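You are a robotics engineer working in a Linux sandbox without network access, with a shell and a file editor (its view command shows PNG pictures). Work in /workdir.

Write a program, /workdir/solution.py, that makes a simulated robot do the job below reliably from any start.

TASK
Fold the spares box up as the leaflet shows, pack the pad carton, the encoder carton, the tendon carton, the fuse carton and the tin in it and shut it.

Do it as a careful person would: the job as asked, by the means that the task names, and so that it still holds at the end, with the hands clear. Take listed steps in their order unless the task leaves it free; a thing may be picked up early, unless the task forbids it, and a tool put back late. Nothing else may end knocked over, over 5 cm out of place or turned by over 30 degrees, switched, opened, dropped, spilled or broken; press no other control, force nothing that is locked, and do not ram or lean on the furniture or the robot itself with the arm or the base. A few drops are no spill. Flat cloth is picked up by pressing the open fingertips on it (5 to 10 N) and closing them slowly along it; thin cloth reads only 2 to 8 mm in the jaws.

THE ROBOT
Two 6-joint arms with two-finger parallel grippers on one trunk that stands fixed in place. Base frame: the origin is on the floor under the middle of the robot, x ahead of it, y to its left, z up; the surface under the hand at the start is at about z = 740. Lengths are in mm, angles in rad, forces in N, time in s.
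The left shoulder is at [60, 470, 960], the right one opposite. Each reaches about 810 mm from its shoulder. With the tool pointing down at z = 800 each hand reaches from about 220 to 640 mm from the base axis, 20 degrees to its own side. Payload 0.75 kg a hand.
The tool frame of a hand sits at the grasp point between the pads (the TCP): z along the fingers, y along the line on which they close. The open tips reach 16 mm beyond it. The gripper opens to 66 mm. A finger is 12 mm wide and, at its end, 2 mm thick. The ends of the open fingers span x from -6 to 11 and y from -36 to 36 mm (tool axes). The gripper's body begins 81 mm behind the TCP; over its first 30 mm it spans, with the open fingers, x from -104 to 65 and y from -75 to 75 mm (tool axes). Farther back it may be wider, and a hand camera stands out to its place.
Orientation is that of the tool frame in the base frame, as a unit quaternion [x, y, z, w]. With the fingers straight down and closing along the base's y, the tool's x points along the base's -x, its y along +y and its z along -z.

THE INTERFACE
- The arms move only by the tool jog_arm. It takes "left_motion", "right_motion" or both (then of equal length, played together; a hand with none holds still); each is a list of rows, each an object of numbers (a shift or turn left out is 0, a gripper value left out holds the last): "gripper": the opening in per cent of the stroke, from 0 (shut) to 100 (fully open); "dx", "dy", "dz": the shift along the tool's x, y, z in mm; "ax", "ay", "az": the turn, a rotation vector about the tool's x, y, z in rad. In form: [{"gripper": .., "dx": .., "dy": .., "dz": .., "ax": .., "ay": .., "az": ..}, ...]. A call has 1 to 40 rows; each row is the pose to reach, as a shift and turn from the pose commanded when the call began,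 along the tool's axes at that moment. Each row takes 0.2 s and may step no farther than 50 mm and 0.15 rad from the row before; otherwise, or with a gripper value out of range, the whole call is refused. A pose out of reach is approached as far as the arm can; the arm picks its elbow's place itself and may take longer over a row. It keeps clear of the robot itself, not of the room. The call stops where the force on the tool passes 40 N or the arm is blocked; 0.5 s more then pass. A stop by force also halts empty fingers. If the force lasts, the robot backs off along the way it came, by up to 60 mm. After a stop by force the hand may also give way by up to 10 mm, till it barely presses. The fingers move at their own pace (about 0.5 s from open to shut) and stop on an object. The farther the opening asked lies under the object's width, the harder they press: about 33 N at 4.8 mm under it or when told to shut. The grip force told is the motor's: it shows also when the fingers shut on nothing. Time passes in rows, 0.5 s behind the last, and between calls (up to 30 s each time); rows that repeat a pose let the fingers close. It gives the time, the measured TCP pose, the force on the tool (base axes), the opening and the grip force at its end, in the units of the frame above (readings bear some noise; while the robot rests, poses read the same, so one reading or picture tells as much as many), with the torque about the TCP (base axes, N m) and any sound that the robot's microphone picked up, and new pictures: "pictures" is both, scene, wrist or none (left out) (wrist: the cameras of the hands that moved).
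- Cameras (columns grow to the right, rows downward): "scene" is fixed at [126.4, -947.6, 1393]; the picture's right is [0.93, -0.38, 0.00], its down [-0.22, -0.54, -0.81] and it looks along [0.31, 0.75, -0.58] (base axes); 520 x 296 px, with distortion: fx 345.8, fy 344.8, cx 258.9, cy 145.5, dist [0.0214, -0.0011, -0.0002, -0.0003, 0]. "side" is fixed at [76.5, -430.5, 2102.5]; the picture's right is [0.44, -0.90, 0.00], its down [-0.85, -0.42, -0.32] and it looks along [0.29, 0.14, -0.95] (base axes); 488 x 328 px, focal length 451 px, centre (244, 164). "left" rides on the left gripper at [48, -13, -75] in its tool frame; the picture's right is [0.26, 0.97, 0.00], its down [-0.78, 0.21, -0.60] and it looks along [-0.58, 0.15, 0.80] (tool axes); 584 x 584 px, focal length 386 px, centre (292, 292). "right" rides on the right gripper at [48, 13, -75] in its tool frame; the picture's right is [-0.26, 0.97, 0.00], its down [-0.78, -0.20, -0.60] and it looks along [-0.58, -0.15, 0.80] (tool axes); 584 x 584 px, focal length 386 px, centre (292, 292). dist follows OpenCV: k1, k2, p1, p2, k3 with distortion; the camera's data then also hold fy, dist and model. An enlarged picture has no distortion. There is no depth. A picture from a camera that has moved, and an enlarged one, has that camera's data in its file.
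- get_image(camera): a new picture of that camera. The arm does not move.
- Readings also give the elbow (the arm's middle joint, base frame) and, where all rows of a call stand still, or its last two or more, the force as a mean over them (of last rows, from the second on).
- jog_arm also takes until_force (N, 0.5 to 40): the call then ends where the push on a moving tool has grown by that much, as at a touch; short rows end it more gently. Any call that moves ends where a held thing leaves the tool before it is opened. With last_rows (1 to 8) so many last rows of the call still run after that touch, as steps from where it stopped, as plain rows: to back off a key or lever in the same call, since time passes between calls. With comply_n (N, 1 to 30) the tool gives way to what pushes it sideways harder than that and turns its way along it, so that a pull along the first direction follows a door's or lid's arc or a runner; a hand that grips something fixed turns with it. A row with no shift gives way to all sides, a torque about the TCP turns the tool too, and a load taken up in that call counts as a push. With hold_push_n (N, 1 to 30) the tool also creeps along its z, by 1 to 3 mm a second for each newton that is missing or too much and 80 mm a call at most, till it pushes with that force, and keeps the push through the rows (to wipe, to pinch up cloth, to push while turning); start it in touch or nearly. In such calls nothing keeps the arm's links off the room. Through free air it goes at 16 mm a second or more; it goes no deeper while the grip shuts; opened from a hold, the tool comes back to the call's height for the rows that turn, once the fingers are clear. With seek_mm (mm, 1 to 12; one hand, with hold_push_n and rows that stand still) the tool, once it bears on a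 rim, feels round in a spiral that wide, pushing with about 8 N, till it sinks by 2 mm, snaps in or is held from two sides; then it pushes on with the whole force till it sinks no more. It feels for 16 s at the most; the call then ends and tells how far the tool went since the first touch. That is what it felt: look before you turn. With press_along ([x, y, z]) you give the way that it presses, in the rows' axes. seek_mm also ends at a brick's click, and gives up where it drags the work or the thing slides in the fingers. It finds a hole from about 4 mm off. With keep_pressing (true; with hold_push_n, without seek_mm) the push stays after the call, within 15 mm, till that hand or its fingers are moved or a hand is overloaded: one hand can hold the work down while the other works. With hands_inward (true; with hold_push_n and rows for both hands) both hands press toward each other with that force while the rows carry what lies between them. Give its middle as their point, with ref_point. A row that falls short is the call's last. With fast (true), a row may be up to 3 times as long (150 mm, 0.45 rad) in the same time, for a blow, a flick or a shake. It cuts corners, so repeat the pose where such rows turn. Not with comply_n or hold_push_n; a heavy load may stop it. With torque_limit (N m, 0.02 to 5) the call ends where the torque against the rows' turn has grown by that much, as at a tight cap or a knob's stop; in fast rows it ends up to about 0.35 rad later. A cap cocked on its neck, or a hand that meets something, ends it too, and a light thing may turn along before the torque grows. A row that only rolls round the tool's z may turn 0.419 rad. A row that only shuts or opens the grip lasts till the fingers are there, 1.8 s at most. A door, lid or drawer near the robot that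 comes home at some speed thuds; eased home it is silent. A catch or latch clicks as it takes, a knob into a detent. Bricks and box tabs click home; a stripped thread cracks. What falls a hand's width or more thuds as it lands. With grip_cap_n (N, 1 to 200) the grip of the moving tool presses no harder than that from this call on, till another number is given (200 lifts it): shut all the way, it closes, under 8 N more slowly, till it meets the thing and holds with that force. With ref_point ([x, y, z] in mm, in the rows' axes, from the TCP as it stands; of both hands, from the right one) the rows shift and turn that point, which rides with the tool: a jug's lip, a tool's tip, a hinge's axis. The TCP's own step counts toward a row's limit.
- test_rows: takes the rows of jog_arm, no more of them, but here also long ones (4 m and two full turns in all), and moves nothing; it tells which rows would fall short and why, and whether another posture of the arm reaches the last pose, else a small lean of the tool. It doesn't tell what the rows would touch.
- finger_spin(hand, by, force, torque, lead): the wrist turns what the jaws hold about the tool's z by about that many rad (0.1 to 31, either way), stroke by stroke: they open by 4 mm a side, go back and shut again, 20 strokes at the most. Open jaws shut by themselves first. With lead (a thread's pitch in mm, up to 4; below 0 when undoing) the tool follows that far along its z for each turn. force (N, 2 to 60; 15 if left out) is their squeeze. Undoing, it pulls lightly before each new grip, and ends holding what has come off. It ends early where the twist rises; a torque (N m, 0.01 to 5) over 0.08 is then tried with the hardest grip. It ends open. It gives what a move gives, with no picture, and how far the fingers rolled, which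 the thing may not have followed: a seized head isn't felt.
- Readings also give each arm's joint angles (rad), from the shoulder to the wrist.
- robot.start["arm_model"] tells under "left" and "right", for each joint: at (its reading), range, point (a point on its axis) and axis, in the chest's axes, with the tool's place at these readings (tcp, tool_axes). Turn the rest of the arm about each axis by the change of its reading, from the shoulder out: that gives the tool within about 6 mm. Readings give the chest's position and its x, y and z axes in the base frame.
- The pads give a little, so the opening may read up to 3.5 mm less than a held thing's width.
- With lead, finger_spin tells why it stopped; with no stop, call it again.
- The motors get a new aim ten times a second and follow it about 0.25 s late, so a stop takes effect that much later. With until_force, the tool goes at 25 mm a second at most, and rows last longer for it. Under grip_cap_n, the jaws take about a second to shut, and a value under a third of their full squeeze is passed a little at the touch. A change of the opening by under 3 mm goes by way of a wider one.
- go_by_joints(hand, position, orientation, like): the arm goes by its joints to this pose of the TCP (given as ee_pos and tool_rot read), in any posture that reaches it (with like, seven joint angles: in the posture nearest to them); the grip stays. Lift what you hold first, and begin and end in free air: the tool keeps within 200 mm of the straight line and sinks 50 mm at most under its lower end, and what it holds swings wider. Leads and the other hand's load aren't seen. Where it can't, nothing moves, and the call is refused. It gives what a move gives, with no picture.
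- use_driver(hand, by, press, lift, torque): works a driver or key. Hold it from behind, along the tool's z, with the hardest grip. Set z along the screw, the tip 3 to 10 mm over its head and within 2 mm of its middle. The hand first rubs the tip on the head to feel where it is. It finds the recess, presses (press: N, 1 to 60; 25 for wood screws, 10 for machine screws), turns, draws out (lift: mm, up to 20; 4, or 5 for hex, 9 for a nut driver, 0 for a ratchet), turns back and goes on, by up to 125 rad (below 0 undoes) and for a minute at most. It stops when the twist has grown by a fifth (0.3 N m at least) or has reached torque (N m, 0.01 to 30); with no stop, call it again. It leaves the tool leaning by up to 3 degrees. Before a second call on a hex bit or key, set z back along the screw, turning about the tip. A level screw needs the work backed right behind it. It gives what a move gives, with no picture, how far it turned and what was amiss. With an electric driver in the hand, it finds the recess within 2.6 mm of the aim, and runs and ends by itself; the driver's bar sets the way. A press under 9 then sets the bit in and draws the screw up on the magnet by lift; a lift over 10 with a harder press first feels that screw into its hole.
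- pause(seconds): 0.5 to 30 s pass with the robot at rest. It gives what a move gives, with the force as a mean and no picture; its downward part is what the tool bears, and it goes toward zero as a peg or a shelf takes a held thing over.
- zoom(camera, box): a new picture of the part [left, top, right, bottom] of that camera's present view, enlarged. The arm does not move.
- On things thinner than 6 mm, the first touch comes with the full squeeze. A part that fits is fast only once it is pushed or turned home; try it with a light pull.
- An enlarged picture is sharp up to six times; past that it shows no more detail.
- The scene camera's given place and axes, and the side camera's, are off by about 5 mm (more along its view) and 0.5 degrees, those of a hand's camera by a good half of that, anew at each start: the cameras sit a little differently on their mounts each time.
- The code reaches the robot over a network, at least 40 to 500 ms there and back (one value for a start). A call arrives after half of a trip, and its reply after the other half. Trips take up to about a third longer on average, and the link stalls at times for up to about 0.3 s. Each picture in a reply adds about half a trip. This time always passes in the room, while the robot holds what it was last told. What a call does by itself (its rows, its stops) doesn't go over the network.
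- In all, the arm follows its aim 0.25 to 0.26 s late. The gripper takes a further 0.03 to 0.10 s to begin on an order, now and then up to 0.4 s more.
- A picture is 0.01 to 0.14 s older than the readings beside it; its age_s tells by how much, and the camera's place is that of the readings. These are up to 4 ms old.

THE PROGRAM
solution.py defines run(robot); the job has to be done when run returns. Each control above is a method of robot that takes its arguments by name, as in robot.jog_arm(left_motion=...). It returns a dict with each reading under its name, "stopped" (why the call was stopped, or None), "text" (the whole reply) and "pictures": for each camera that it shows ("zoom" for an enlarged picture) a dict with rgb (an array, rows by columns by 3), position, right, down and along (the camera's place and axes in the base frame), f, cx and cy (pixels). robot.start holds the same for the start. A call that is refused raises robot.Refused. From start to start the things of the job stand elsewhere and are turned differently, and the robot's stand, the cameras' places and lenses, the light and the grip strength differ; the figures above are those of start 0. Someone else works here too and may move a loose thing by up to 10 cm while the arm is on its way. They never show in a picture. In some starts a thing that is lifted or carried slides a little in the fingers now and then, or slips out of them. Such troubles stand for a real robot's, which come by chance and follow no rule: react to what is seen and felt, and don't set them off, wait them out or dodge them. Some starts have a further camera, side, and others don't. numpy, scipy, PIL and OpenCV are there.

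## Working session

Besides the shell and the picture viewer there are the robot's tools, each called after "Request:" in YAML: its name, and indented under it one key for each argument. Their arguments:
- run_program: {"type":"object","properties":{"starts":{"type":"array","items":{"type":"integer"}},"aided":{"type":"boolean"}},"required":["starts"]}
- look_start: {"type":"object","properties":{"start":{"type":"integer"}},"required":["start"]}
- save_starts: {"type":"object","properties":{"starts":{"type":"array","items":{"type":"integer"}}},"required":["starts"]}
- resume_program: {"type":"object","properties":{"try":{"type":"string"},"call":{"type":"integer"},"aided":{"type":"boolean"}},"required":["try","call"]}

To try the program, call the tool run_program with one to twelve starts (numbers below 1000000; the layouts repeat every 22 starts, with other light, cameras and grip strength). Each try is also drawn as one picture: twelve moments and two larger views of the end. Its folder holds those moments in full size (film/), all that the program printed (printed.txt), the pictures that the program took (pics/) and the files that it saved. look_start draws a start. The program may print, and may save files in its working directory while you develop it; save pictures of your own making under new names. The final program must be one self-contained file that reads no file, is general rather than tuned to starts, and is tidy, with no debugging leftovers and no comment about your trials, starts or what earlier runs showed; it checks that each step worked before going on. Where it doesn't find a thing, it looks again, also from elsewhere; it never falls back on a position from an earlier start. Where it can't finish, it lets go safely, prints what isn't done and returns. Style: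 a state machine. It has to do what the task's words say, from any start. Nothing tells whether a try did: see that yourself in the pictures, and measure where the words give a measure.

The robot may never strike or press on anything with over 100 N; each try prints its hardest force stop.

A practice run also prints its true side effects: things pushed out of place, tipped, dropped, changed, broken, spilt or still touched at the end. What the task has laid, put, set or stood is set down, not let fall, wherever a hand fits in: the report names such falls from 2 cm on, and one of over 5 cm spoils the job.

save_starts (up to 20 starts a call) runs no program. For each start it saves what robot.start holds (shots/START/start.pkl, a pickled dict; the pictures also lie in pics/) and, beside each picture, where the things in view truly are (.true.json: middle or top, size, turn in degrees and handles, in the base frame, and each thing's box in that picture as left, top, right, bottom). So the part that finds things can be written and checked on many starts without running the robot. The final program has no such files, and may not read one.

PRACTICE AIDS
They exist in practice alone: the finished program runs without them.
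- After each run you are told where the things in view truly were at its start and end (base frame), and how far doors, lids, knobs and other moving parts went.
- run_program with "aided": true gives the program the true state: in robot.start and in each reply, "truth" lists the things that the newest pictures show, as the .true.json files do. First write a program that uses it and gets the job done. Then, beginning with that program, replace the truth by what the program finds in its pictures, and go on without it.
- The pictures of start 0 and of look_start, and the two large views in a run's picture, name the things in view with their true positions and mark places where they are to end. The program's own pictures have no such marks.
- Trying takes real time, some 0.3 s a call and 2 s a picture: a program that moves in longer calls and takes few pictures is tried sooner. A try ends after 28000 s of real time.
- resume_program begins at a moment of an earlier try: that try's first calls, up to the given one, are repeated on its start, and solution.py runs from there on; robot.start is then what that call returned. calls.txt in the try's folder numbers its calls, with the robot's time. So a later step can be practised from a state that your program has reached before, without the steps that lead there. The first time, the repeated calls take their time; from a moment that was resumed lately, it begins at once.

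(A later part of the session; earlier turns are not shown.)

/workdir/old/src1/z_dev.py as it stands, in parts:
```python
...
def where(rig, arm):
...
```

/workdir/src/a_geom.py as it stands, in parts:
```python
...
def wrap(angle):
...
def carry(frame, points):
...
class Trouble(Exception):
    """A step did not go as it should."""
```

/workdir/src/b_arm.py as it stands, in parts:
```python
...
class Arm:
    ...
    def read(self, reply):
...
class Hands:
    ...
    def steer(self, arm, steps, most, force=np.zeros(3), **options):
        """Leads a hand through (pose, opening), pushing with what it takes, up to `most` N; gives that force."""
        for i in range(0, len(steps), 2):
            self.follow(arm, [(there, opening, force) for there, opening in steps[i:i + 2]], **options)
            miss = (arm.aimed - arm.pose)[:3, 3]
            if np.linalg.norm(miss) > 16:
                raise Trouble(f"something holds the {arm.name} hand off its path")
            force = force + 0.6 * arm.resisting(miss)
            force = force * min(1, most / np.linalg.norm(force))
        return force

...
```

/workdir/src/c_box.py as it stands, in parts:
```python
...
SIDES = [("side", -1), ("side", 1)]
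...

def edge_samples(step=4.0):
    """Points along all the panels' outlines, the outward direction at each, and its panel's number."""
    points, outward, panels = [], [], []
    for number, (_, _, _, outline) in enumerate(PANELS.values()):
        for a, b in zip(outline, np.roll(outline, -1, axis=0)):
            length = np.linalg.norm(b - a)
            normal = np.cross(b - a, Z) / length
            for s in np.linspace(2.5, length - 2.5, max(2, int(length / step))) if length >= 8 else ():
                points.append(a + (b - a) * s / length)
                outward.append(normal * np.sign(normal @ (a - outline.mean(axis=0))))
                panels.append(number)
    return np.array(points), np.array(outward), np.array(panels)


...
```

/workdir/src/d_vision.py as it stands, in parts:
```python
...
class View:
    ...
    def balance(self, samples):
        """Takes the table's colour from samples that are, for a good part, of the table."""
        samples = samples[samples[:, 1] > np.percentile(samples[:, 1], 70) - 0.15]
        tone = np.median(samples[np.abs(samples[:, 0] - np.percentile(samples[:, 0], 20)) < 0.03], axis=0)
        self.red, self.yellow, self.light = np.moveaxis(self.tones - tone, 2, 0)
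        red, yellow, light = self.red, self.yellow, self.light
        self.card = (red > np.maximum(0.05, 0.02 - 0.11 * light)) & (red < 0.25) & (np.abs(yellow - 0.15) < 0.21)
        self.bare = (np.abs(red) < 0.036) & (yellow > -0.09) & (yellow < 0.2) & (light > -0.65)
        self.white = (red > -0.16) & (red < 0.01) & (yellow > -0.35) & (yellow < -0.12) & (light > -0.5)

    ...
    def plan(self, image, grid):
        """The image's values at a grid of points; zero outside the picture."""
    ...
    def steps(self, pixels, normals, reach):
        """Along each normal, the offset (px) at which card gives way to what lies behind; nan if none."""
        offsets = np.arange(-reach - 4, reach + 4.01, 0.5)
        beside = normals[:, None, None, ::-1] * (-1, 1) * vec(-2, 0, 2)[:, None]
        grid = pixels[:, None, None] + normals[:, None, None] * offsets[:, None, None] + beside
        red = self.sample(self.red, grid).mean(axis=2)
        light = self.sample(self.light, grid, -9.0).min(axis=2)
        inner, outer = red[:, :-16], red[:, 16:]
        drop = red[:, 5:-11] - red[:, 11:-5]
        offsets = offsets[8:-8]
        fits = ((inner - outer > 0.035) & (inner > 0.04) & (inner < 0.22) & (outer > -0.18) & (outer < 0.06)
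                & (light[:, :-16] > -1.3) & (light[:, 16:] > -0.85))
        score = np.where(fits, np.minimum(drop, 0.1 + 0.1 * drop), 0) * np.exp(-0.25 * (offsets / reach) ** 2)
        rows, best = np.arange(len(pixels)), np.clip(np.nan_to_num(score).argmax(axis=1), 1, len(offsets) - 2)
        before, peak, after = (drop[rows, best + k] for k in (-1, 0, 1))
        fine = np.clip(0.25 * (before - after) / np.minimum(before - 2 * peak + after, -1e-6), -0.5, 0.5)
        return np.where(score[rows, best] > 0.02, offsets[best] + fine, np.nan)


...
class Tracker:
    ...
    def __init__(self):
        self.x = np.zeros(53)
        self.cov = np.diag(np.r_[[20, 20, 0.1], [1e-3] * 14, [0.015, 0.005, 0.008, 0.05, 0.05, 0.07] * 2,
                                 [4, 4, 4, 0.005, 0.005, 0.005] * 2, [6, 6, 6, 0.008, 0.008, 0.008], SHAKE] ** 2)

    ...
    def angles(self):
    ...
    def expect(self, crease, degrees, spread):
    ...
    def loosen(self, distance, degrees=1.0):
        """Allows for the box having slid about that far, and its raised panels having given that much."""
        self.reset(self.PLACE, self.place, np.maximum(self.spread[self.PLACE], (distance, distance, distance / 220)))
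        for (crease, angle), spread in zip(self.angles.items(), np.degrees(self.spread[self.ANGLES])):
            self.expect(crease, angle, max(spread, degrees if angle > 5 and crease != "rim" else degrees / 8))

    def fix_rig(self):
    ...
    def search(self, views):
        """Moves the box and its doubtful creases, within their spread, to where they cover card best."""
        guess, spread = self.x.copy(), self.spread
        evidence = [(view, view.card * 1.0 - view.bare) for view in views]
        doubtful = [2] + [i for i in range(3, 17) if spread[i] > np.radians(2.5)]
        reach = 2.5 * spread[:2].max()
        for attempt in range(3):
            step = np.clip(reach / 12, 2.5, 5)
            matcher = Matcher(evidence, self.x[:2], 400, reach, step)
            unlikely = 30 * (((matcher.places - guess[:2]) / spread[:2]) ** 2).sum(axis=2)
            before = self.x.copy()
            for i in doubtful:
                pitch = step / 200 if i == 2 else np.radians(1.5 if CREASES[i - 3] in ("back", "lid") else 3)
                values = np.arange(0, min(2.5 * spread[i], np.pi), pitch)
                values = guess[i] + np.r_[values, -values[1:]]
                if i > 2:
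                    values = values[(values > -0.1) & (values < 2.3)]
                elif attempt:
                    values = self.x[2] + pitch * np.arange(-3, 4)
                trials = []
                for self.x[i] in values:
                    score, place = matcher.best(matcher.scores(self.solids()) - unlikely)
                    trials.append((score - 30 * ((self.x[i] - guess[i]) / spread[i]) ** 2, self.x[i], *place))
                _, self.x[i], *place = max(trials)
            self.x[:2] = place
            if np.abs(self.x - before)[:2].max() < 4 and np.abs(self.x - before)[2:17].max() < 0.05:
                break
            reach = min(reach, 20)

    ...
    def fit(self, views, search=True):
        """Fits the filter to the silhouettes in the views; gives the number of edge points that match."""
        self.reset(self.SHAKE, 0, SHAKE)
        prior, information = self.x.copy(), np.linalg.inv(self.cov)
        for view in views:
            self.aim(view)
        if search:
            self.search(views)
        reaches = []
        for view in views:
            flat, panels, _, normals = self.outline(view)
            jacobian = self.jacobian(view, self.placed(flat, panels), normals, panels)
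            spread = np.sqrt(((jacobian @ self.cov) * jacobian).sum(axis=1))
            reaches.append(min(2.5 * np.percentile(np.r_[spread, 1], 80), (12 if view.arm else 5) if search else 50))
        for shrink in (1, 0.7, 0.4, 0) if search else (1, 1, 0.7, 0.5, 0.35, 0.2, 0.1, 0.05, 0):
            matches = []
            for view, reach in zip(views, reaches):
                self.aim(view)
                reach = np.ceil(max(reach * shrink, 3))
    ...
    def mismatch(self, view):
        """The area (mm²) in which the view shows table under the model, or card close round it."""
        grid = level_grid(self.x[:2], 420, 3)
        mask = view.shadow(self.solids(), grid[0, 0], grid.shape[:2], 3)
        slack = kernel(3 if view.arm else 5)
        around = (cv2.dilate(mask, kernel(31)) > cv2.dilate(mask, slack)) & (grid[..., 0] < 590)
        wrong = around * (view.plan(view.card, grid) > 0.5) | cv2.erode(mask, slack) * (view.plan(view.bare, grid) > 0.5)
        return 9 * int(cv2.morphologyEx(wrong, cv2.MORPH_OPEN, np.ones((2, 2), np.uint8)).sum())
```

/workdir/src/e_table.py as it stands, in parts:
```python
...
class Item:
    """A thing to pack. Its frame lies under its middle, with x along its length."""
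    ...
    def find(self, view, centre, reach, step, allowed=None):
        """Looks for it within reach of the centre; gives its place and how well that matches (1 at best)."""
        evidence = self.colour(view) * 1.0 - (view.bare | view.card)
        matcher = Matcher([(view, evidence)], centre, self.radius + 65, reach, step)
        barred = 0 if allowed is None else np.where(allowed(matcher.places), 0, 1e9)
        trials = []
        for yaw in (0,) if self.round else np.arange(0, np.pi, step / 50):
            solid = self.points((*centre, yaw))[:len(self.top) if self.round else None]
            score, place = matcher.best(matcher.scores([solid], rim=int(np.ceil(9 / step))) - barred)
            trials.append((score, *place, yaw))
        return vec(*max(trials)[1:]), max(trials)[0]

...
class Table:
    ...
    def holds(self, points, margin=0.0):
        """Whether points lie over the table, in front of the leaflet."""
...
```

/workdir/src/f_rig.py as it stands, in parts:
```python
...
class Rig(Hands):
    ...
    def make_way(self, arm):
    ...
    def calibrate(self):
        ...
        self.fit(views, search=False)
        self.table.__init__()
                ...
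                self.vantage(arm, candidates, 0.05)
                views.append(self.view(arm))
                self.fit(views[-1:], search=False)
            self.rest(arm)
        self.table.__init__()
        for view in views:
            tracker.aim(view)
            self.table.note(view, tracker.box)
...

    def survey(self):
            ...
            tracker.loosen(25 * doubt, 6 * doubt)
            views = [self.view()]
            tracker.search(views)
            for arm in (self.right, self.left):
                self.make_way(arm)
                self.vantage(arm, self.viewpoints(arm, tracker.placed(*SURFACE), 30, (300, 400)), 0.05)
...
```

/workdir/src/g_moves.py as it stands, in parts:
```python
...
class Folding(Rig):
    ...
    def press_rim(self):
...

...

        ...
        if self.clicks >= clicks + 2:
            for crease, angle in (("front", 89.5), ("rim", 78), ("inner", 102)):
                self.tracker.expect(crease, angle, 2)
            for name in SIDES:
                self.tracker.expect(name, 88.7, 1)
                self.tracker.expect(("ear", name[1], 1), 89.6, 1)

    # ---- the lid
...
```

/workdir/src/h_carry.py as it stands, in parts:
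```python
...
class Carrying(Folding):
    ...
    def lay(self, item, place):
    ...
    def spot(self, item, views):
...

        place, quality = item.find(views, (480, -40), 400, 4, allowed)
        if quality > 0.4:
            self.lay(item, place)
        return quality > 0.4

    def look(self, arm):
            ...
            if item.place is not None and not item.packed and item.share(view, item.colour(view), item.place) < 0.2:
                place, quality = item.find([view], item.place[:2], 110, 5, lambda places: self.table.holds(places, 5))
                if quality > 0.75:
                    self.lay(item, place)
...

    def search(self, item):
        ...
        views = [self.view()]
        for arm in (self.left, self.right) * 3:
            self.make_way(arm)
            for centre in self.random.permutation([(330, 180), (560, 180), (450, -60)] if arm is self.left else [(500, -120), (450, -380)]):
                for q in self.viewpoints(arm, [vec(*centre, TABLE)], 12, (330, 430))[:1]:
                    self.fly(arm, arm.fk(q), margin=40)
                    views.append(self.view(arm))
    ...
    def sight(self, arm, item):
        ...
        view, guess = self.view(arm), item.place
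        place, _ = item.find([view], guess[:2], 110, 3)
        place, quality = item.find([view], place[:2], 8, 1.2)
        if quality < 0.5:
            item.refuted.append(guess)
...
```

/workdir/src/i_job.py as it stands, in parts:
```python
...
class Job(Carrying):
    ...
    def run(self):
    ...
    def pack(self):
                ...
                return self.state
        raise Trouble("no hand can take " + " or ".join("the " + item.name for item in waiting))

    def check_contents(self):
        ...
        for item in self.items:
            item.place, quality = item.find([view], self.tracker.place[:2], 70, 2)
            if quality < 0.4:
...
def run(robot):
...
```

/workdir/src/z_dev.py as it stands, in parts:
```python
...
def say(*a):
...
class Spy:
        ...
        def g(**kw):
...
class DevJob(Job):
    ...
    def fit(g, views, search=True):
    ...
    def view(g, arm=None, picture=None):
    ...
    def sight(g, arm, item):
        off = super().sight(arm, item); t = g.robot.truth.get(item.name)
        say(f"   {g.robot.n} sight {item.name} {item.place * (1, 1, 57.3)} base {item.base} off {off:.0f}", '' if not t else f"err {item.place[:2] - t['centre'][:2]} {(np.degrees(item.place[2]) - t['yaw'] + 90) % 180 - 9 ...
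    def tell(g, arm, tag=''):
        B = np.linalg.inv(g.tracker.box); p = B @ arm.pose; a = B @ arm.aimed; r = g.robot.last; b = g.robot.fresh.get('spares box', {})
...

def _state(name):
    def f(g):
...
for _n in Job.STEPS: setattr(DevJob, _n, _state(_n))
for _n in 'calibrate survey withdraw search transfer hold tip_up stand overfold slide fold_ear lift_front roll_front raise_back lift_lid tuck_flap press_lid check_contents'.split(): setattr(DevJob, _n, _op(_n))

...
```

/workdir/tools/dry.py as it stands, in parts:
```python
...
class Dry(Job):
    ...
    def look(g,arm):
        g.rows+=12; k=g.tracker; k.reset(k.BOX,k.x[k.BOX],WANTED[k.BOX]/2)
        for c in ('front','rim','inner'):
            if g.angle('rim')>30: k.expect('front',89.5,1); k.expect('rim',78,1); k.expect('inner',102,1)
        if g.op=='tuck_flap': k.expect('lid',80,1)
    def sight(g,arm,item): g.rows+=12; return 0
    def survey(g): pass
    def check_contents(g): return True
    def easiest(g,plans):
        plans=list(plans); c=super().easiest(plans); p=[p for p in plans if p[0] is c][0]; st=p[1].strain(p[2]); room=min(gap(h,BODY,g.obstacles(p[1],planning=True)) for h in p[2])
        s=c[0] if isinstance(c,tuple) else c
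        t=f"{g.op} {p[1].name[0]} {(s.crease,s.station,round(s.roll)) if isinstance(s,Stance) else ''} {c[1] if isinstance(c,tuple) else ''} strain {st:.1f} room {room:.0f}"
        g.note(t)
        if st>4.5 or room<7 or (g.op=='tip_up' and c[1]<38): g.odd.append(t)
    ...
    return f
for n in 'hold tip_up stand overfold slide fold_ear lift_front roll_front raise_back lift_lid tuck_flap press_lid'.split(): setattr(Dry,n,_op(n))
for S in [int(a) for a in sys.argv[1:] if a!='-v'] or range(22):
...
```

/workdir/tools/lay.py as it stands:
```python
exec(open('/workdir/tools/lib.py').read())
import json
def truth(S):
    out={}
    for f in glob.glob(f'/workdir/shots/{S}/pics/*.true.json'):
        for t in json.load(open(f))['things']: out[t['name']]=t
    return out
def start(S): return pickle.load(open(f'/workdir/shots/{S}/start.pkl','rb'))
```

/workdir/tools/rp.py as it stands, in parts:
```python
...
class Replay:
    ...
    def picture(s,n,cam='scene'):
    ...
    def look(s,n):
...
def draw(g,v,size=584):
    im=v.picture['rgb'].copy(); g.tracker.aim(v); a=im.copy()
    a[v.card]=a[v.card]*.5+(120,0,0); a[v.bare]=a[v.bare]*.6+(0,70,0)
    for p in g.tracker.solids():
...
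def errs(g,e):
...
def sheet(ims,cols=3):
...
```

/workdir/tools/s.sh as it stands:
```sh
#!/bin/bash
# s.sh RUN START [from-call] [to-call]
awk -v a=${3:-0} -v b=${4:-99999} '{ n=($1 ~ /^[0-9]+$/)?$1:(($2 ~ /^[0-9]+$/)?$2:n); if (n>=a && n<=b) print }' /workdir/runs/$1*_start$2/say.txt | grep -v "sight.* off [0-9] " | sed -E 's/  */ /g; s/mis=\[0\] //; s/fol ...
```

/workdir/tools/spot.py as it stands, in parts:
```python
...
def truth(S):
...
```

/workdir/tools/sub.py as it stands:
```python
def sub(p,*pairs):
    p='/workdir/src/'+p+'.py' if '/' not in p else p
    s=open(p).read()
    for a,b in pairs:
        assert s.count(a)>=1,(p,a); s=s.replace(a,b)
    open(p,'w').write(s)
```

```bash
cd /workdir; export OMP_NUM_THREADS=1; python3 - <<'E'
exec(open('/workdir/tools/sub.py').read())
sub('b_arm',("force * min(1, most / np.linalg.norm(force))","force * most / max(np.linalg.norm(force), most)"))
sub('d_vision',('''        self.x = np.zeros(53)
''','''        self.x = np.zeros(53)
        self.locked = set()             # creases that can no longer move
'''),('''            self.expect(crease, angle, max(spread, degrees if angle > 5 and crease != "rim" else degrees / 8))
''','''            if crease not in self.locked:
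                self.expect(crease, angle, max(spread, degrees if angle > 5 and crease != "rim" else degrees / 8))

    def lock(self, angles):
        self.locked |= set(angles)
        for crease, angle in angles.items():
            self.expect(crease, angle, 0.05)
'''))
sub('g_moves',('''            for crease, angle in (("front", 89.5), ("rim", 78), ("inner", 102)):
                self.tracker.expect(crease, angle, 2)
            for name in SIDES:
                self.tracker.expect(name, 88.7, 1)
                self.tracker.expect(("ear", name[1], 1), 89.6, 1)
''','''            self.tracker.lock(TRAY)
'''))
sub('c_box',('''

def edge_samples''','''TRAY = {"front": 89.5, "rim": 78, "inner": 102, ("side", -1): 88.8, ("side", 1): 88.8,
        ("ear", -1, 1): 89.6, ("ear", 1, 1): 89.6}      # the creases' angles when the tabs are home


def edge_samples'''))
sub('h_carry',('''        place, quality = item.find(views, (480, -40), 400, 4, allowed)
        if quality > 0.4:
            self.lay(item, place)
        return quality > 0.4
''','''        for view in views:
            place, quality = item.find(view, (480, -40), 400, 4, allowed)
            if quality > 0.53:
                self.lay(item, place)
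                return True
        return False
'''),('''item.find([view], item.place[:2], 110, 5, lambda places: self.table.holds(places, 5))
                if quality > 0.75:''','''item.find(view, item.place[:2], 110, 5, self.table.holds)
                if quality > 0.62:'''),
('''        views = [self.view()]
        for arm in (self.left, self.right) * 3:
            self.make_way(arm)
''','''        for arm in (self.left, self.right) * 3:
            self.make_way(arm)
            if self.spot(item, [self.view()]):
                return
'''),('''                    views.append(self.view(arm))
                    if self.spot(item, views[-1:]):
                        return
            if self.spot(item, views):
                return
''','''                    if self.spot(item, [self.view(arm)]):
                        return
'''),('''item.find([view], guess[:2], 110, 3)''','''item.find(view, guess[:2], 110, 3, self.table.holds)'''),
('''item.find([view], place[:2], 8, 1.2)
        if quality < 0.5:''','''item.find(view, place[:2], 8, 1.2)
        if quality < 0.46:'''))
sub('i_job',("item.find([view], self.tracker","item.find(view, self.tracker"),
('''        raise Trouble("no hand can take "''','''        for item in waiting:
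            item.place = None
        raise Trouble("no hand can take "'''))
sub('z_dev',('''def _state(name):''','''_find = Item.find
def _f(s, *a, **k):
    p, s.q = _find(s, *a, **k); return p, s.q
Item.find = _f
def _state(name):'''),("base {item.base} off {off:.0f}","q {item.q:.2f} off {off:.0f}"),
('''    def tell(g,''','''    def check_contents(g):
        ok = super().check_contents(); B = np.linalg.inv(g.tracker.box)
        say('   contents', *[f"{i.name[:3]} {i.q:.2f} {carry(B, (*i.place[:2], 0))[:2] if i.packed else ''}" for i in g.items]); return ok
    def spot(g, item, views):
        ok = super().spot(item, views); t = g.robot.truth.get(item.name); say(f"   spot {item.name[:3]} {item.q:.2f}", item.place[:2] if ok else '', t['centre'][:2] if t else ''); return ok
    def tell(g,'''),(" press_lid check_contents'.split()"," press_lid'.split()"))
sub('/workdir/tools/dry.py',('''        for c in ('front','rim','inner'):
            if g.angle('rim')>30: k.expect('front',89.5,1); k.expect('rim',78,1); k.expect('inner',102,1)
''','''        if g.op=='roll_front' and g.angle('rim')>20: k.lock(TRAY)
'''))
E
sed -i 's/grep -v "sight.\* off \[0-9\] "/grep -v "sight.* q 0.[6-9][0-9] off [0-9] "/' tools/s.sh
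cat > ex/a.py <<'E'
VERBOSE=('withdraw','lift_lid','tuck_flap','press_lid')
STOP_AT = lambda g: g.tries[g.state] > 0
def experiment(g):
    g.tracker.lock(TRAY); g.items[4].place=None; g.run()
E
./b ex/a.py 076 648
```

```text
2310 lines
```

Request:
resume_program:
  try: "076_start14"
  call: 648
  aided: true

```text
start 14: the program ran to its end; ended at 1243 s after 46 calls; force stops 0; side effects: none; picture: runs/077_start14/film.png
truly, at the start (base frame, mm): spares box middle [352.0, -164.0, 741.0], turned -176.0 degrees; pad carton middle [352.0, 107.0, 749.0], turned 105.0 degrees; spares box inside top [352.0, -166.0, 743.0], turned -176.0 degrees; encoder carton middle [333.0, 206.0, 750.0], turned 29.0 degrees; tendon carton middle [562.0, 183.0, 749.0], turned -138.0 degrees; fuse carton middle [433.0, 133.0, 749.0], turned 119.0 degrees; tin middle [636.0, 120.0, 749.0], turned 178.0 degrees; spares box right side middle [245.0, -172.0, 741.0], turned to -0.0 degrees (shut 90.0, open 0.0); spares box front wall middle [343.0, -52.0, 741.0], turned to -0.0 degrees (shut 90.0, open 0.0); spares box right front ear middle [237.0, -60.0, 741.0], turned to -0.0 degrees (shut 90.0, open 0.0); spares box wall top middle [341.0, -23.0, 741.0], turned to -0.0 degrees (shut 90.0, open 0.0); spares box back wall middle [361.0, -276.0, 741.0], turned to -0.0 degrees (shut 90.0, open 0.0); spares box left side middle [459.0, -155.0, 741.0], turned to -0.0 degrees (shut 90.0, open 0.0); spares box inner wall middle [339.0, 5.0, 741.0], turned to -0.0 degrees (shut 90.0, open 0.0); spares box right back ear middle [254.0, -284.0, 741.0], turned to 0.0 degrees (shut 90.0, open 0.0); spares box left front ear middle [450.0, -43.0, 741.0], turned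 to -0.0 degrees (shut 90.0, open 0.0)
truly, at the end (base frame, mm): spares box middle [376.0, -31.0, 741.0], turned 178.0 degrees; pad carton middle [341.0, -66.0, 752.0], turned -91.0 degrees; spares box inside top [376.0, -33.0, 743.0], turned 178.0 degrees; encoder carton middle [404.0, -82.0, 753.0], turned -91.0 degrees; tendon carton middle [344.0, 2.0, 752.0], turned -92.0 degrees; fuse carton middle [405.0, 14.0, 752.0], turned -1.0 degrees; tin middle [406.0, -28.0, 752.0], turned 104.0 degrees; spares box lid flap middle [364.0, -323.0, 836.0], turned to 57.9 degrees (shut 90.0, open 0.0); spares box right lid wing middle [290.0, -235.0, 807.0], turned to 88.3 degrees (shut 90.0, open 0.0); spares box lid middle [367.0, -242.0, 788.0], turned to -1.2 degrees (shut 90.0, open 0.0); spares box left lid wing middle [444.0, -241.0, 807.0], turned to 91.1 degrees (shut 90.0, open 0.0); spares box back wall middle [371.0, -142.0, 751.0], turned to 21.1 degrees (shut 90.0, open 0.0); tennis ball middle [449.0, -665.0, 777.0], turned -67.0 degrees; spares box right back ear middle [319.0, -114.0, 768.0], turned to 85.9 degrees (shut 90.0, open 0.0); spares box left back ear middle [426.0, -119.0, 768.0], turned to 85.6 degrees (shut 90.0, open 0.0); small white tray middle [449.0, -665.0, 751.0], turned -67.0 degrees
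truly, parts that move: spares box right side turns from 90 (shut) to 0 (open) degrees: -0 at the start, -0 to 88.8 on the way, 88.5 at the end; spares box front wall turns from 90 (shut) to 0 (open) degrees: -0 at the start, -0 to 90.5 on the way, 89.6 at the end; spares box right front ear turns from 90 (shut) to 0 (open) degrees: -0 at the start, -0 to 89.9 on the way, 89.9 at the end; spares box wall top turns from 90 (shut) to 0 (open) degrees: -0 at the start, -0 to 78.7 on the way, 76.3 at the end; spares box back wall turns from 90 (shut) to 0 (open) degrees: -0 at the start, -0.3 to 22.2 on the way, 21.1 at the end; spares box left side turns from 90 (shut) to 0 (open) degrees: -0 at the start, -0 to 88.8 on the way, 88.6 at the end; spares box inner wall turns from 90 (shut) to 0 (open) degrees: -0 at the start, -0 to 102.8 on the way, 102.7 at the end; spares box right back ear turns from 90 (shut) to 0 (open) degrees: 0 at the start, 0 to 86 on the way, 85.9 at the end
Trouble with shutting the lid: the box does not look as it should.
```

```bash
cd /workdir; W=220 tools/s.sh 077 14
```

```text
648 t=1162 pack search tin
 spot tin 0.74 [644. 124.] [636, 120]
649 t=1162 pack transfer l tin lean 43 [404.5 -30.2 -1.3] True
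 671 look l box [380.1 -29.7 -2.4] err [4.1 1.3 -0.4] front=90 rim=78(76) inner=102 back=21 flap=59 s+=89 w+=91 s-=89 w-=87
 contents pad 0.44 [-36.4 -39.6] enc 0.48 [32.2 -52.7] ten 0.42 [-35.4 32.5] fus 0.49 [28. 47.2] tin 0.46 [31.9 3.3]
671 t=1196 shut lift_lid
 stance l front 0 0 
 672 l free at [1.6 111.3 80.6] d [1.6 -0.3 0.6] w=0/0 g=24.3 | s+=89 s-=88 inner=102.7 rim=76.3 front=89.6 flap=58 w-=88 [376, -31]
 673 look l box [376. -22.9 -2.7] err [-0. 8.1 -0.7] front=90 rim=78(76) inner=102 back=20 flap=59 s+=89 w+=91 s-=89 w-=87
 674 l free at [1.6 91.1 40.3] d [1.6 0.5 0.3] w=0/0 g=23.6 | s+=89 s-=88 inner=102.7 rim=76.3 front=89.6 back=21 flap=58 [376, -31]
 stance r back 0 3 
 675 r free at [-2.8 -322.3 99.1] d [-2.8 1.8 -0.2] w=0.2/0 g=23.8 | s+=89 s-=88 inner=102.7 rim=76.3 front=89.6 flap=58 w+=91 w-=88 [376, -31]
 676 look r mis=[531] box [380. -29.5 -2.2] err [4. 1.5 -0.2] front=90 rim=78(76) inner=102 back=19 flap=59 s+=89 w+=91 s-=89 w-=87
 677 r free at [-0.8 -325.6 93.3] d [-0.8 1.1 0.1] w=0.2/0 g=24.3 | s+=89 s-=88 inner=102.7 rim=76.3 front=89.6 flap=58 w+=91 [376, -31]
 678 look r mis=[1701] box [380. -29.9 -2.2] err [4. 1.1 -0.2] front=90 rim=78(76) inner=102 back=19 flap=59 s+=89 w+=91 s-=89 w-=87
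 TROUBLE 678 lift_lid the box does not look as it should
678 t=1206 shut withdraw
 679 l at [0. 96.8 41.] d [1.3 -0.5 0.5] w=0/0 g=24.1 | s+=89 s-=88 inner=102.7 rim=76.3 front=89.6 flap=58 w+=91 [376, -31]
 680 l free at [1.6 153.5 146.2] d [2.8 1.7 0.6] w=0/0 g=23.9 | s+=89 inner=102.7 rim=76.3 front=89.6 flap=58 w+=91 w-=88 [376, -31]
 681 r at [-0.5 -324.2 94.8] d [-0.4 1.3 1.4] w=0.2/0 g=24.4 | s+=89 inner=102.7 rim=76.3 front=89.6 flap=58 w+=91 w-=88 [376, -31]
 682 r free at [0.3 -383.9 196.6] d [0.7 0.2 1.6] w=0.2/0 g=24.3 | s+=89 s-=88 inner=102.7 rim=76.3 front=89.6 flap=58 w+=91 [376, -31]
 683 l free at [-68.4 428.9 225.2] d [-1.7 1.7 5.2] w=0/0 g=24.1 | back=21 flap=58 w+=91 w-=88 [376, -31]
 684 r free at [-33.7 -369.3 223.] d [2. 2.8 3.] w=0.2/0 g=24 | back=21 flap=58 w+=91 w-=88 [376, -31]
684 t=1218 shut survey
 690 look srl mis=[108, 0, 0] box [379.3 -29.9 -2.3] err [3.3 1.1 -0.3] front=90 rim=78(76) inner=102 back=19 flap=58 s+=89 w+=90 s-=89 w-=87
 692 look r box [379.3 -29.9 -2.3] err [3.3 1.1 -0.3] front=90 rim=78 inner=102 back=19(21) flap=58 s+=89 w+=90 s-=89 w-=87
 693 look r box [379.3 -29.9 -2.3] err [3.3 1.1 -0.3] front=90 rim=78 inner=102 back=19(21) flap=58 s+=89 w+=90 s-=89 w-=87
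 694 look r box [379.3 -29.9 -2.3] err [3.3 1.1 -0.3] front=90 rim=78 inner=102 back=19(21) flap=58 s+=89 w+=91 s-=89 w-=87
END 694 shut t=1241 real=97 cpu=8 box [379.3 -29.9 -2.3] err [3.3 1.1 -0.3] front=90 rim=78 inner=102 back=19(21) flap=58 s+=89 w+=91 s-=89 w-=87
```

```bash
cd /workdir; python3 tools/rp.py 077 14 671 673 676 678 692 693
```

```text
671 True [0] err [ 4.1  1.3 -0.4] rim=78~0.0(76)
673 True [0] err [-0.   8.1 -0.7] rim=78~0.0(76)
676 True [531] err [ 4.   1.5 -0.2] rim=78~0.0(76) lid=1~0.4(-1)
678 False [1701] err [ 4.   1.1 -0.2] rim=78~0.0(76) lid=1~0.3(-1)
692 True [0] err [ 3.3  1.1 -0.3] back=19~0.4(21) lid=1~0.5(-1) e+-=88~1.0(86)
693 True [0] err [ 3.3  1.1 -0.3] back=19~0.4(21) lid=1~0.5(-1) e+-=88~1.0(86)
```

View /workdir/out/a.png

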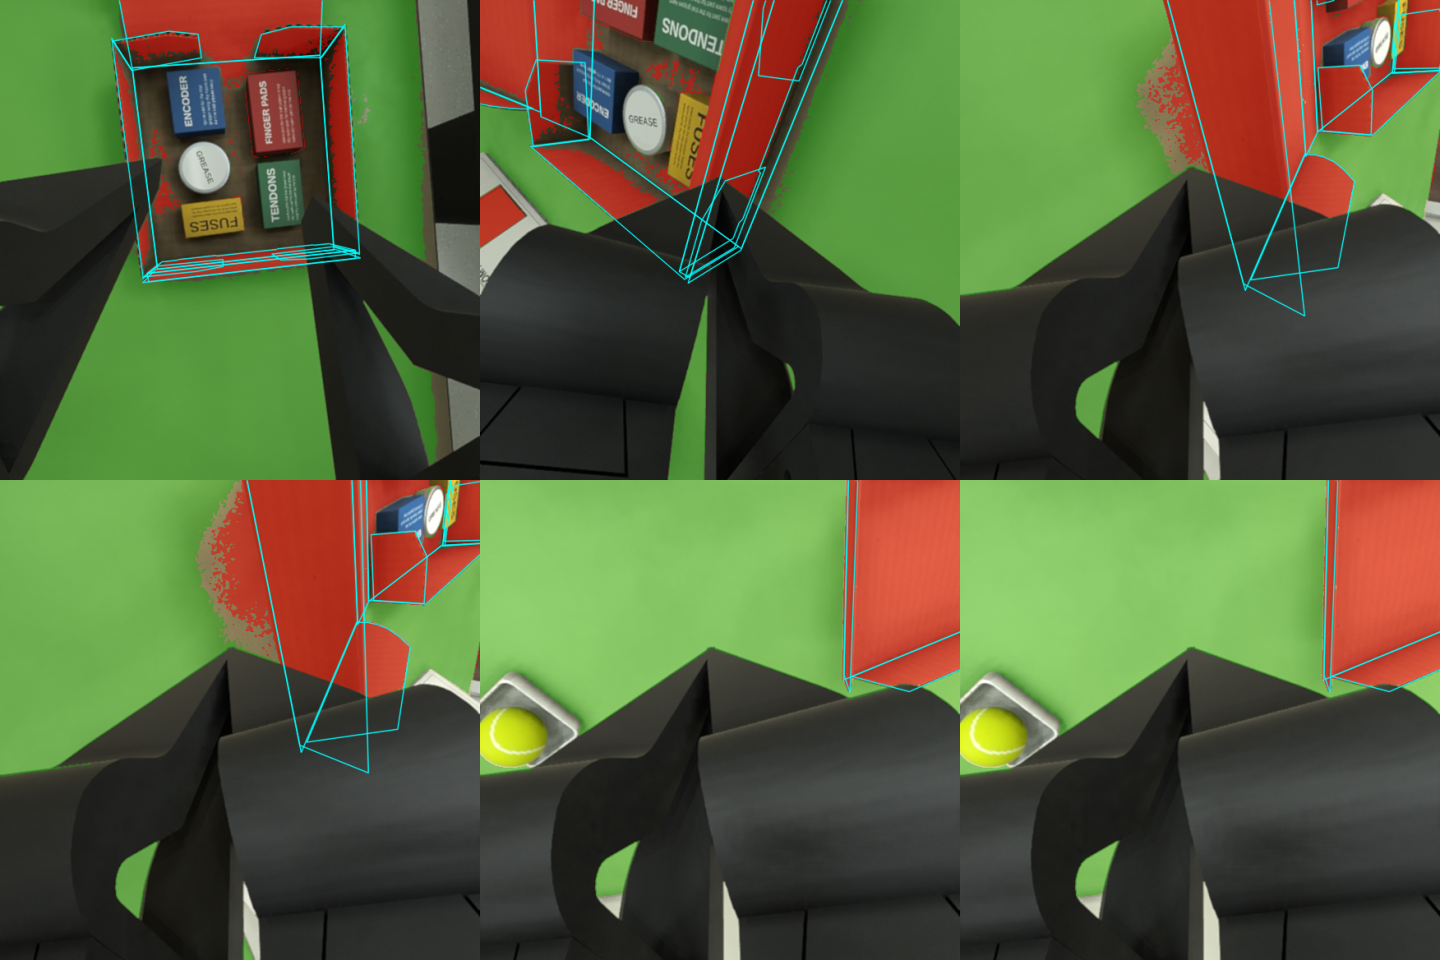

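```bash
cd /workdir; cat > /tmp/t.py <<'E'
import sys; sys.argv=sys.argv[:1]
exec(open('/workdir/tools/rp.py').read().split("if __name__")[0])
np.set_printoptions(precision=2)
R=Replay('077',14); ims=[]
for n,row in ((671,270),(673,80),(678,100)):
    g,vs,e=R.look(n); v=vs[0]
    ims+= [cv2.resize(v.picture['rgb'],(480,480))]
for n in (671,673,678):
    g,vs,e=R.look(n); v=vs[0]
    a=cv2.applyColorMap(np.clip((v.red+0.03)/0.22*255,0,255).astype(np.uint8),cv2.COLORMAP_TURBO)[...,::-1]; ims.append(cv2.resize(a,(480,480)))
    if n==673: print(np.array([v.red[80,330:460:6],v.yellow[80,330:460:6],v.light[80,330:460:6]]))
    if n==678: print(np.array([v.red[100,200:460:12],v.yellow[100,200:460:12],v.light[100,200:460:12]]))
    if n==671: print(np.array([v.red[295,130:460:15],v.yellow[295,130:460:15],v.light[295,130:460:15]]))
sheet(ims)
E
python3 /tmp/t.py
```

```text
[[-0.08 -0.08 -0.02  0.1   0.08  0.08  0.09  0.11  0.09  0.07  0.09  0.08  0.09  0.08  0.08  0.08  0.04 -0.04 -0.04 -0.03 -0.03 -0.08]
 [-0.21 -0.22 -0.06  0.06  0.04  0.04  0.1   0.06  0.06  0.05  0.04  0.05  0.04  0.05  0.05  0.03 -0.05 -0.07 -0.09 -0.1  -0.07 -0.17]
 [-1.98 -1.76 -1.4  -0.5  -1.09 -0.88 -1.1  -1.23 -1.2  -1.04 -0.96 -0.87 -0.79 -0.89 -0.96 -0.91 -1.31 -1.52 -1.54 -1.59 -1.59 -1.3 ]]
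[[ 0.13  0.16  0.16  0.14  0.14  0.14  0.15  0.13  0.15  0.14  0.13  0.05  0.04  0.03  0.03  0.03  0.03  0.02  0.02  0.02  0.01  0.01]
 [ 0.2   0.2   0.18  0.2   0.2   0.2   0.2   0.22  0.2   0.19  0.18  0.05  0.03  0.05  0.04  0.03  0.03  0.03  0.02  0.01  0.    0.01]
 [-0.68 -0.67 -0.69 -0.74 -0.78 -0.78 -0.81 -0.81 -0.86 -0.98 -1.12 -1.25 -1.06 -0.86 -0.77 -0.64 -0.61 -0.57 -0.51 -0.44 -0.39 -0.33]]
[[ 0.    0.01  0.02  0.03  0.04  0.05  0.05  0.05  0.05  0.07  0.14  0.15  0.15  0.15  0.15  0.15  0.15  0.14  0.14  0.14  0.06  0.13]
 [-0.02 -0.01  0.01  0.04  0.05  0.04  0.06  0.07  0.07  0.08  0.2   0.21  0.21  0.2   0.2   0.2   0.2   0.19  0.19  0.16  0.01  0.12]
 [ 0.2   0.15  0.08 -0.02 -0.08 -0.07 -0.07 -0.07 -0.1  -0.17 -0.25 -0.18 -0.2  -0.18 -0.22 -0.22 -0.25 -0.23 -0.27 -0.21  0.23 -0.71]]
```

View /workdir/out/a.png

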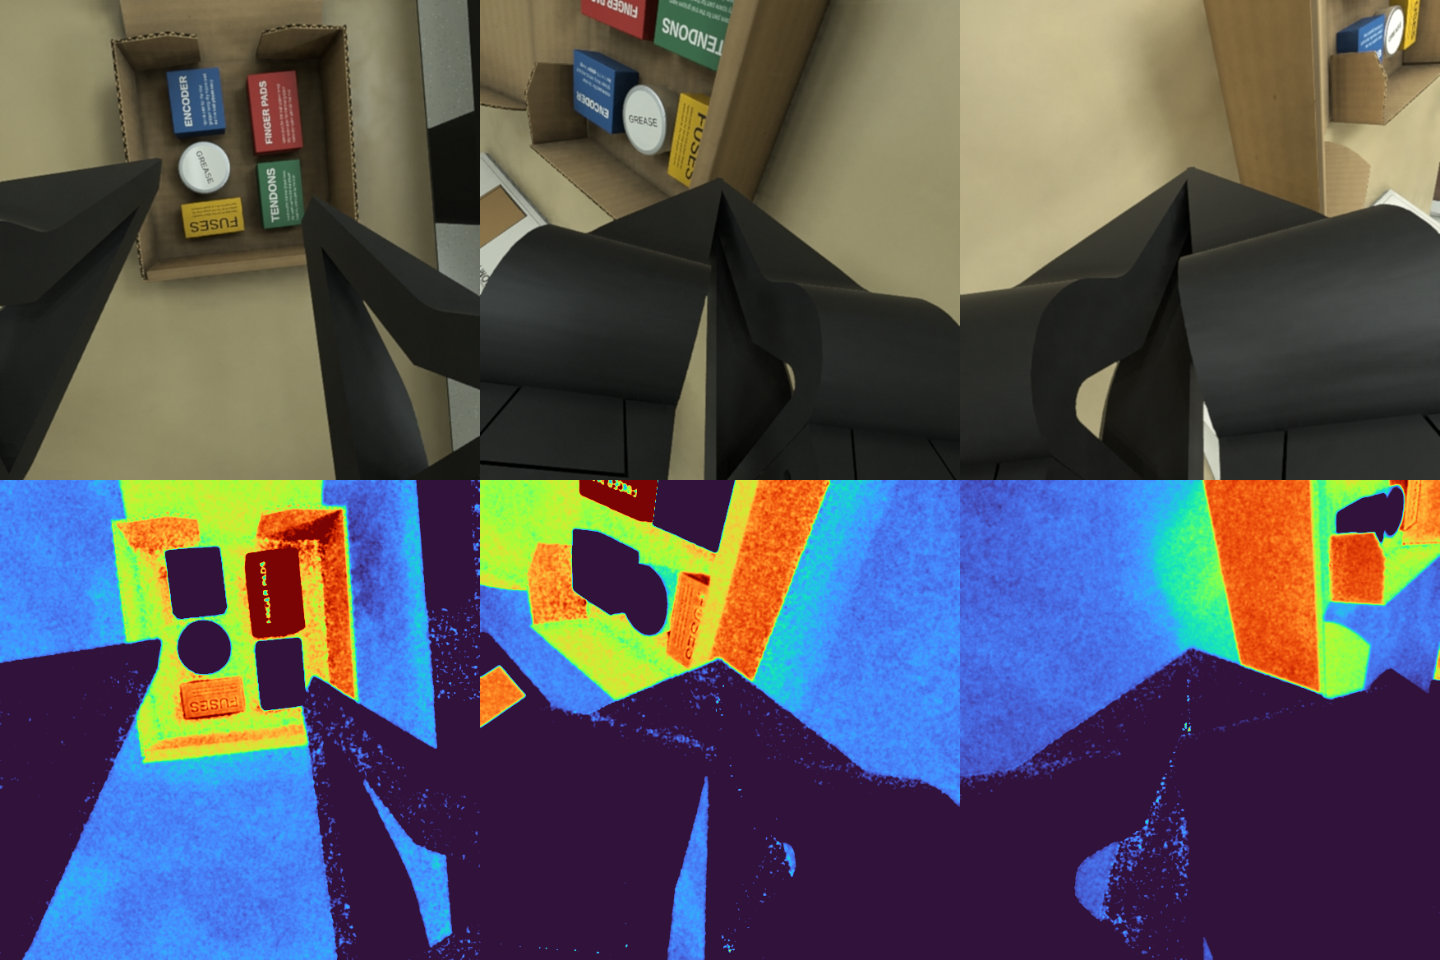

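```bash
cd /workdir; export OMP_NUM_THREADS=1; cat > tools/reg.py <<'E'
# reg.py RUN:START ... : replays all looks, prints outliers and a score
import sys; _a=sys.argv[1:]; sys.argv=sys.argv[:1]
exec(open('/workdir/tools/rp.py').read().split("if __name__")[0])
from multiprocessing import Pool
def one(a):
    run,S=a.split(':'); R=Replay(run,S); out=[]
    first=min(k for k in R.snaps if k>0)
    for e in R.log:
        if not e['search'] or e['box'] is None: continue
        try: g,vs,e=R.look(e['n'])
        except Exception as x: continue
        if not hasattr(g.tracker,'locked'): g.tracker.locked=set()
        ok=g.fit(vs,True); d=g.tracker.place-e['box']; d[2]=wrap(d[2]); A=g.tracker.angles
        ce=[abs(A[c]-t) for c,t in e['truth'].items() if c not in('rim','inner') and not(c[0]=='ear')]
        out.append((a,e['n'],np.hypot(*d[:2]),abs(d[2])*57.3,max(ce+[0]),max(g.tracker.mismatch(v) for v in vs if v.arm),errs(g,e)))
    return out
if __name__=='__main__':
    rows=[r for o in Pool(2).map(one,_a) for r in o]; M=np.array([r[2:6] for r in rows])
    for r in rows:
        if r[2]>6 or r[3]>2 or r[4]>7 or r[5]>900: print(r[0],r[1],'mis',r[5],r[6][:110])
    print(len(rows),'mean',M.mean(axis=0).round(2).tolist(),'p90',np.percentile(M,90,axis=0).round(2).tolist())
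E
L="067:14 067:0 067:2 067:4 068:17 068:2 069:14 075:14 076:14 077:14"
time python3 tools/reg.py $L | tail -25
python3 - <<'E'
exec(open('/workdir/tools/sub.py').read())
sub('d_vision',('''        self.card = (red > np.maximum(0.05, 0.02 - 0.11 * light)) & (red < 0.25) & (np.abs(yellow - 0.15) < 0.21)
''','''        self.ground = (red > -0.036) & (red < 0.25) & (np.abs(yellow - 0.135) < 0.225)
        self.card = self.ground * np.clip((red - np.maximum(0.047, 0.01 - 0.1 * light)) / 0.025, 0, 1)
'''),('''(outer > -0.18) & (outer < 0.06)
                & (light[:, :-16] > -1.3) & (light[:, 16:] > -0.85))''','''(outer > -0.18) & (outer < 0.08)
                & (light[:, :-16] > -1.5) & (light[:, 16:] > np.where(outer > 0.005, -1.5, -0.85)))'''),
("view.card * 1.0 - view.bare","view.card - view.bare"),("(view.plan(view.card, grid) > 0.5)","(view.plan(view.card, grid) > 0.75)"))
sub('e_table',('''self.colour(view) * 1.0 - (view.bare | view.card)''','''self.colour(view) * 1.0 - view.ground'''))
sub('/workdir/tools/rp.py',("a[v.card]=a[v.card]*.5","a[v.card>.5]=a[v.card>.5]*.5"))
E
echo; python3 tools/reg.py $L | tail -25
```

```text
067:14 180 mis 108 err [ 4.2 -4.8 -0. ] 
067:4 76 mis 0 err [-0.7  6.1  0.3] 
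067:4 118 mis 0 err [0.3 6.1 0.4] 
067:4 128 mis 0 err [0.3 6.  0.2] 
067:4 140 mis 0 err [-0.4  6.2  0.7] 
068:2 75 mis 0 err [2.5 3.5 0.1] w-=22~10.0(0)
068:2 87 mis 36 err [1.5 4.  0. ] w-=21~9.8(0)
077:14 673 mis 0 err [-0.   8.1 -0.7] rim=78~0.0(76)
077:14 678 mis 1701 err [ 4.   1.1 -0.2] rim=78~0.0(76) lid=1~0.3(-1)
186 mean [3.99, 0.34, 1.83, 28.06] p90 [5.32, 0.71, 3.33, 0.0]

067:14 180 mis 108 err [ 4.2 -4.8 -0. ] 
067:14 239 mis 0 err [ 6.2 -2.7  1.1] s+=80~0.9(76)
067:4 76 mis 0 err [-0.7  6.1  0.3] 
067:4 118 mis 0 err [0.3 6.2 0.4] 
067:4 128 mis 0 err [0.3 6.  0.2] 
067:4 140 mis 0 err [-0.4  6.2  0.7] 
068:2 75 mis 0 err [2.5 3.5 0.1] w-=22~10.0(0)
068:2 87 mis 0 err [ 1.6  4.  -0. ] w-=21~9.8(0)
076:14 408 mis 72 err [ 6.2 -2.2 -0. ] inner=105~5.9(100) front=92~0.6(90) e++=86~1.0(90) e-+=84~0.9(90) e+-=88~2.2(85)
186 mean [4.0, 0.34, 1.84, 13.35] p90 [5.36, 0.71, 3.34, 0.0]
real	0m53.544s
user	1m23.309s
sys	0m1.083s
```

```bash
cd /workdir; cat > ex/a.py <<'E'
VERBOSE=('withdraw','lift_lid','tuck_flap','press_lid')
STOP_AT = lambda g: g.tries[g.state] > 0
E
ls runs/077_start14/snap*; ./b ex/a.py 077 671
```

```text
runs/077_start14/snap_648_pack.pkl
runs/077_start14/snap_669_pack.pkl
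runs/077_start14/snap_671_shut.pkl
runs/077_start14/snap_694_shut.pkl
2309 lines
```

Request:
resume_program:
  try: "077_start14"
  call: 671
  aided: true

```text
start 14: the program ran to its end; ended at 1238 s after 19 calls; force stops 0; side effects: none; picture: runs/078_start14/film.png
truly, at the start (base frame, mm): spares box middle [352.0, -164.0, 741.0], turned -176.0 degrees; pad carton middle [352.0, 107.0, 749.0], turned 105.0 degrees; spares box inside top [352.0, -166.0, 743.0], turned -176.0 degrees; encoder carton middle [333.0, 206.0, 750.0], turned 29.0 degrees; tendon carton middle [562.0, 183.0, 749.0], turned -138.0 degrees; fuse carton middle [433.0, 133.0, 749.0], turned 119.0 degrees; tin middle [636.0, 120.0, 749.0], turned 178.0 degrees; spares box right side middle [245.0, -172.0, 741.0], turned to -0.0 degrees (shut 90.0, open 0.0); spares box front wall middle [343.0, -52.0, 741.0], turned to -0.0 degrees (shut 90.0, open 0.0); spares box right front ear middle [237.0, -60.0, 741.0], turned to -0.0 degrees (shut 90.0, open 0.0); spares box wall top middle [341.0, -23.0, 741.0], turned to -0.0 degrees (shut 90.0, open 0.0); spares box back wall middle [361.0, -276.0, 741.0], turned to -0.0 degrees (shut 90.0, open 0.0); spares box left side middle [459.0, -155.0, 741.0], turned to -0.0 degrees (shut 90.0, open 0.0); spares box inner wall middle [339.0, 5.0, 741.0], turned to -0.0 degrees (shut 90.0, open 0.0); spares box right back ear middle [254.0, -284.0, 741.0], turned to 0.0 degrees (shut 90.0, open 0.0); spares box left front ear middle [450.0, -43.0, 741.0], turned to -0.0 degrees (shut 90.0, open 0.0)
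truly, at the end (base frame, mm): spares box middle [376.0, -31.0, 741.0], turned 178.0 degrees; pad carton middle [341.0, -66.0, 752.0], turned -91.0 degrees; spares box inside top [376.0, -33.0, 743.0], turned 178.0 degrees; encoder carton middle [404.0, -82.0, 753.0], turned -91.0 degrees; tendon carton middle [344.0, 2.0, 752.0], turned -92.0 degrees; fuse carton middle [404.0, 13.0, 752.0], turned -1.0 degrees; tin middle [406.0, -29.0, 752.0], turned 103.0 degrees; spares box lid flap middle [365.0, -323.0, 835.0], turned to 57.9 degrees (shut 90.0, open 0.0); spares box right lid wing middle [290.0, -236.0, 807.0], turned to 88.3 degrees (shut 90.0, open 0.0); spares box lid middle [368.0, -242.0, 787.0], turned to -1.2 degrees (shut 90.0, open 0.0); spares box left lid wing middle [444.0, -242.0, 807.0], turned to 91.1 degrees (shut 90.0, open 0.0); spares box back wall middle [371.0, -142.0, 751.0], turned to 21.0 degrees (shut 90.0, open 0.0); tennis ball middle [449.0, -665.0, 777.0], turned -67.0 degrees; spares box right back ear middle [319.0, -115.0, 768.0], turned to 85.9 degrees (shut 90.0, open 0.0); spares box left back ear middle [426.0, -119.0, 768.0], turned to 85.6 degrees (shut 90.0, open 0.0); small white tray middle [449.0, -665.0, 751.0], turned -67.0 degrees
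truly, parts that move: spares box right side turns from 90 (shut) to 0 (open) degrees: -0 at the start, -0 to 88.5 on the way, 88.5 at the end; spares box front wall turns from 90 (shut) to 0 (open) degrees: -0 at the start, -0 to 89.6 on the way, 89.6 at the end; spares box right front ear turns from 90 (shut) to 0 (open) degrees: -0 at the start, -0 to 89.9 on the way, 89.9 at the end; spares box wall top turns from 90 (shut) to 0 (open) degrees: -0 at the start, -0 to 76.3 on the way, 76.3 at the end; spares box back wall turns from 90 (shut) to 0 (open) degrees: -0 at the start, -0 to 21.2 on the way, 21 at the end; spares box left side turns from 90 (shut) to 0 (open) degrees: -0 at the start, -0 to 88.6 on the way, 88.6 at the end; spares box inner wall turns from 90 (shut) to 0 (open) degrees: -0 at the start, -0 to 102.7 on the way, 102.7 at the end; spares box right back ear turns from 90 (shut) to 0 (open) degrees: 0 at the start, 0 to 86 on the way, 85.9 at the end
Trouble with shutting the lid: the box does not look as it should.
```

```bash
cd /workdir; W=220 tools/s.sh 078 14 | sed -E 's/ (s[+-]|inner|rim|front)=[0-9.]+(\([0-9]+\))?//g'
```

```text
671 t=1196 shut lift_lid
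 stance l front 0 0 
 672 l free at [1. 111.3 80.5] d [1. -0.3 0.5] w=0.1/0 g=21.8 | flap=58 w-=88 [376, -31]
 673 look l mis=[90] box [376.1 -29.8 -2.] err [0.1 1.2 -0.] back=21 flap=59 w+=91 w-=87
 674 l free at [2. 91.4 40.5] d [2. 0.8 0.5] w=0.1/0 g=22.4 | back=21 flap=58 [376, -31]
 stance r back 0 3 
 675 r free at [-2.2 -322.8 98.4] d [-2.2 0.6 -2.5] w=0/0 g=24.3 | flap=58 w+=91 w-=88 [376, -31]
 676 look r mis=[2016] box [379.8 -30.6 -2.] err [3.8 0.4 -0.] back=19 flap=59 w+=91 w-=87
 TROUBLE 676 lift_lid the box does not look as it should
676 t=1205 shut withdraw
 677 l at [5.6 91.3 41.5] d [3.2 0.1 0.9] w=0.1/0 g=21.9 | flap=58 w-=88 [376, -31]
 678 l free at [3.3 147.1 146.5] d [1.2 1.3 0.8] w=0.1/0 g=22.3 | flap=58 w+=91 w-=88 [376, -31]
 679 l free at [-59.4 426.1 224.1] d [1.8 -1.7 4.1] w=0.1/0 g=22.1 | back=21 flap=58 w+=91 w-=88 [376, -31]
 680 r free at [-33. -371.8 224.1] d [0. -0.2 4.1] w=0/0 g=24.4 | back=21 flap=58 w+=91 w-=88 [376, -31]
680 t=1214 shut survey
 686 look srl mis=[36, 0, 0] box [379.4 -30.4 -2.1] err [3.4 0.6 -0.1] back=19 flap=58 w+=90 w-=87
 688 look r box [379.5 -30.4 -2.1] err [3.5 0.6 -0.1] back=19(21) flap=58 w+=90 w-=87
 689 look r box [379.5 -30.3 -2.1] err [3.5 0.7 -0.1] back=19(21) flap=58 w+=90 w-=87
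 690 look r box [379.5 -30.3 -2.1] err [3.5 0.7 -0.1] back=19(21) flap=58 w+=90 w-=87
END 690 shut t=1236 real=51 cpu=6 box [379.5 -30.3 -2.1] err [3.5 0.7 -0.1] back=19(21) flap=58 w+=90 w-=87
```

```bash
cd /workdir; cat > /tmp/t.py <<'E'
import sys; sys.argv=sys.argv[:1]
exec(open('/workdir/tools/rp.py').read().split("if __name__")[0])
np.set_printoptions(precision=2)
R=Replay('078',14); ims=[]
g,vs,e=R.look(676); v=vs[0]; g.fit(vs); ims=[cv2.resize(v.picture['rgb'],(400,400)),draw(g,v,400),cv2.resize(cv2.applyColorMap(np.clip((v.red+0.03)/0.22*255,0,255).astype(np.uint8),cv2.COLORMAP_TURBO)[...,::-1],(400,400))]
print(np.array([v.red[100,160:400:12],v.yellow[100,160:400:12],v.light[100,160:400:12]]))
sheet(ims)
E
python3 /tmp/t.py
```

```text
[[ 0.01  0.01  0.01  0.01  0.03  0.05  0.07  0.06  0.07  0.07  0.07  0.08  0.15  0.15  0.15  0.15  0.14  0.15  0.13  0.14]
 [-0.01 -0.    0.    0.01  0.03  0.05  0.06  0.08  0.07  0.1   0.1   0.09  0.2   0.2   0.21  0.21  0.2   0.21  0.21  0.19]
 [ 0.16  0.16  0.13  0.09  0.04 -0.05 -0.11 -0.13 -0.14 -0.14 -0.16 -0.2  -0.34 -0.32 -0.34 -0.37 -0.37 -0.41 -0.42 -0.44]]
```

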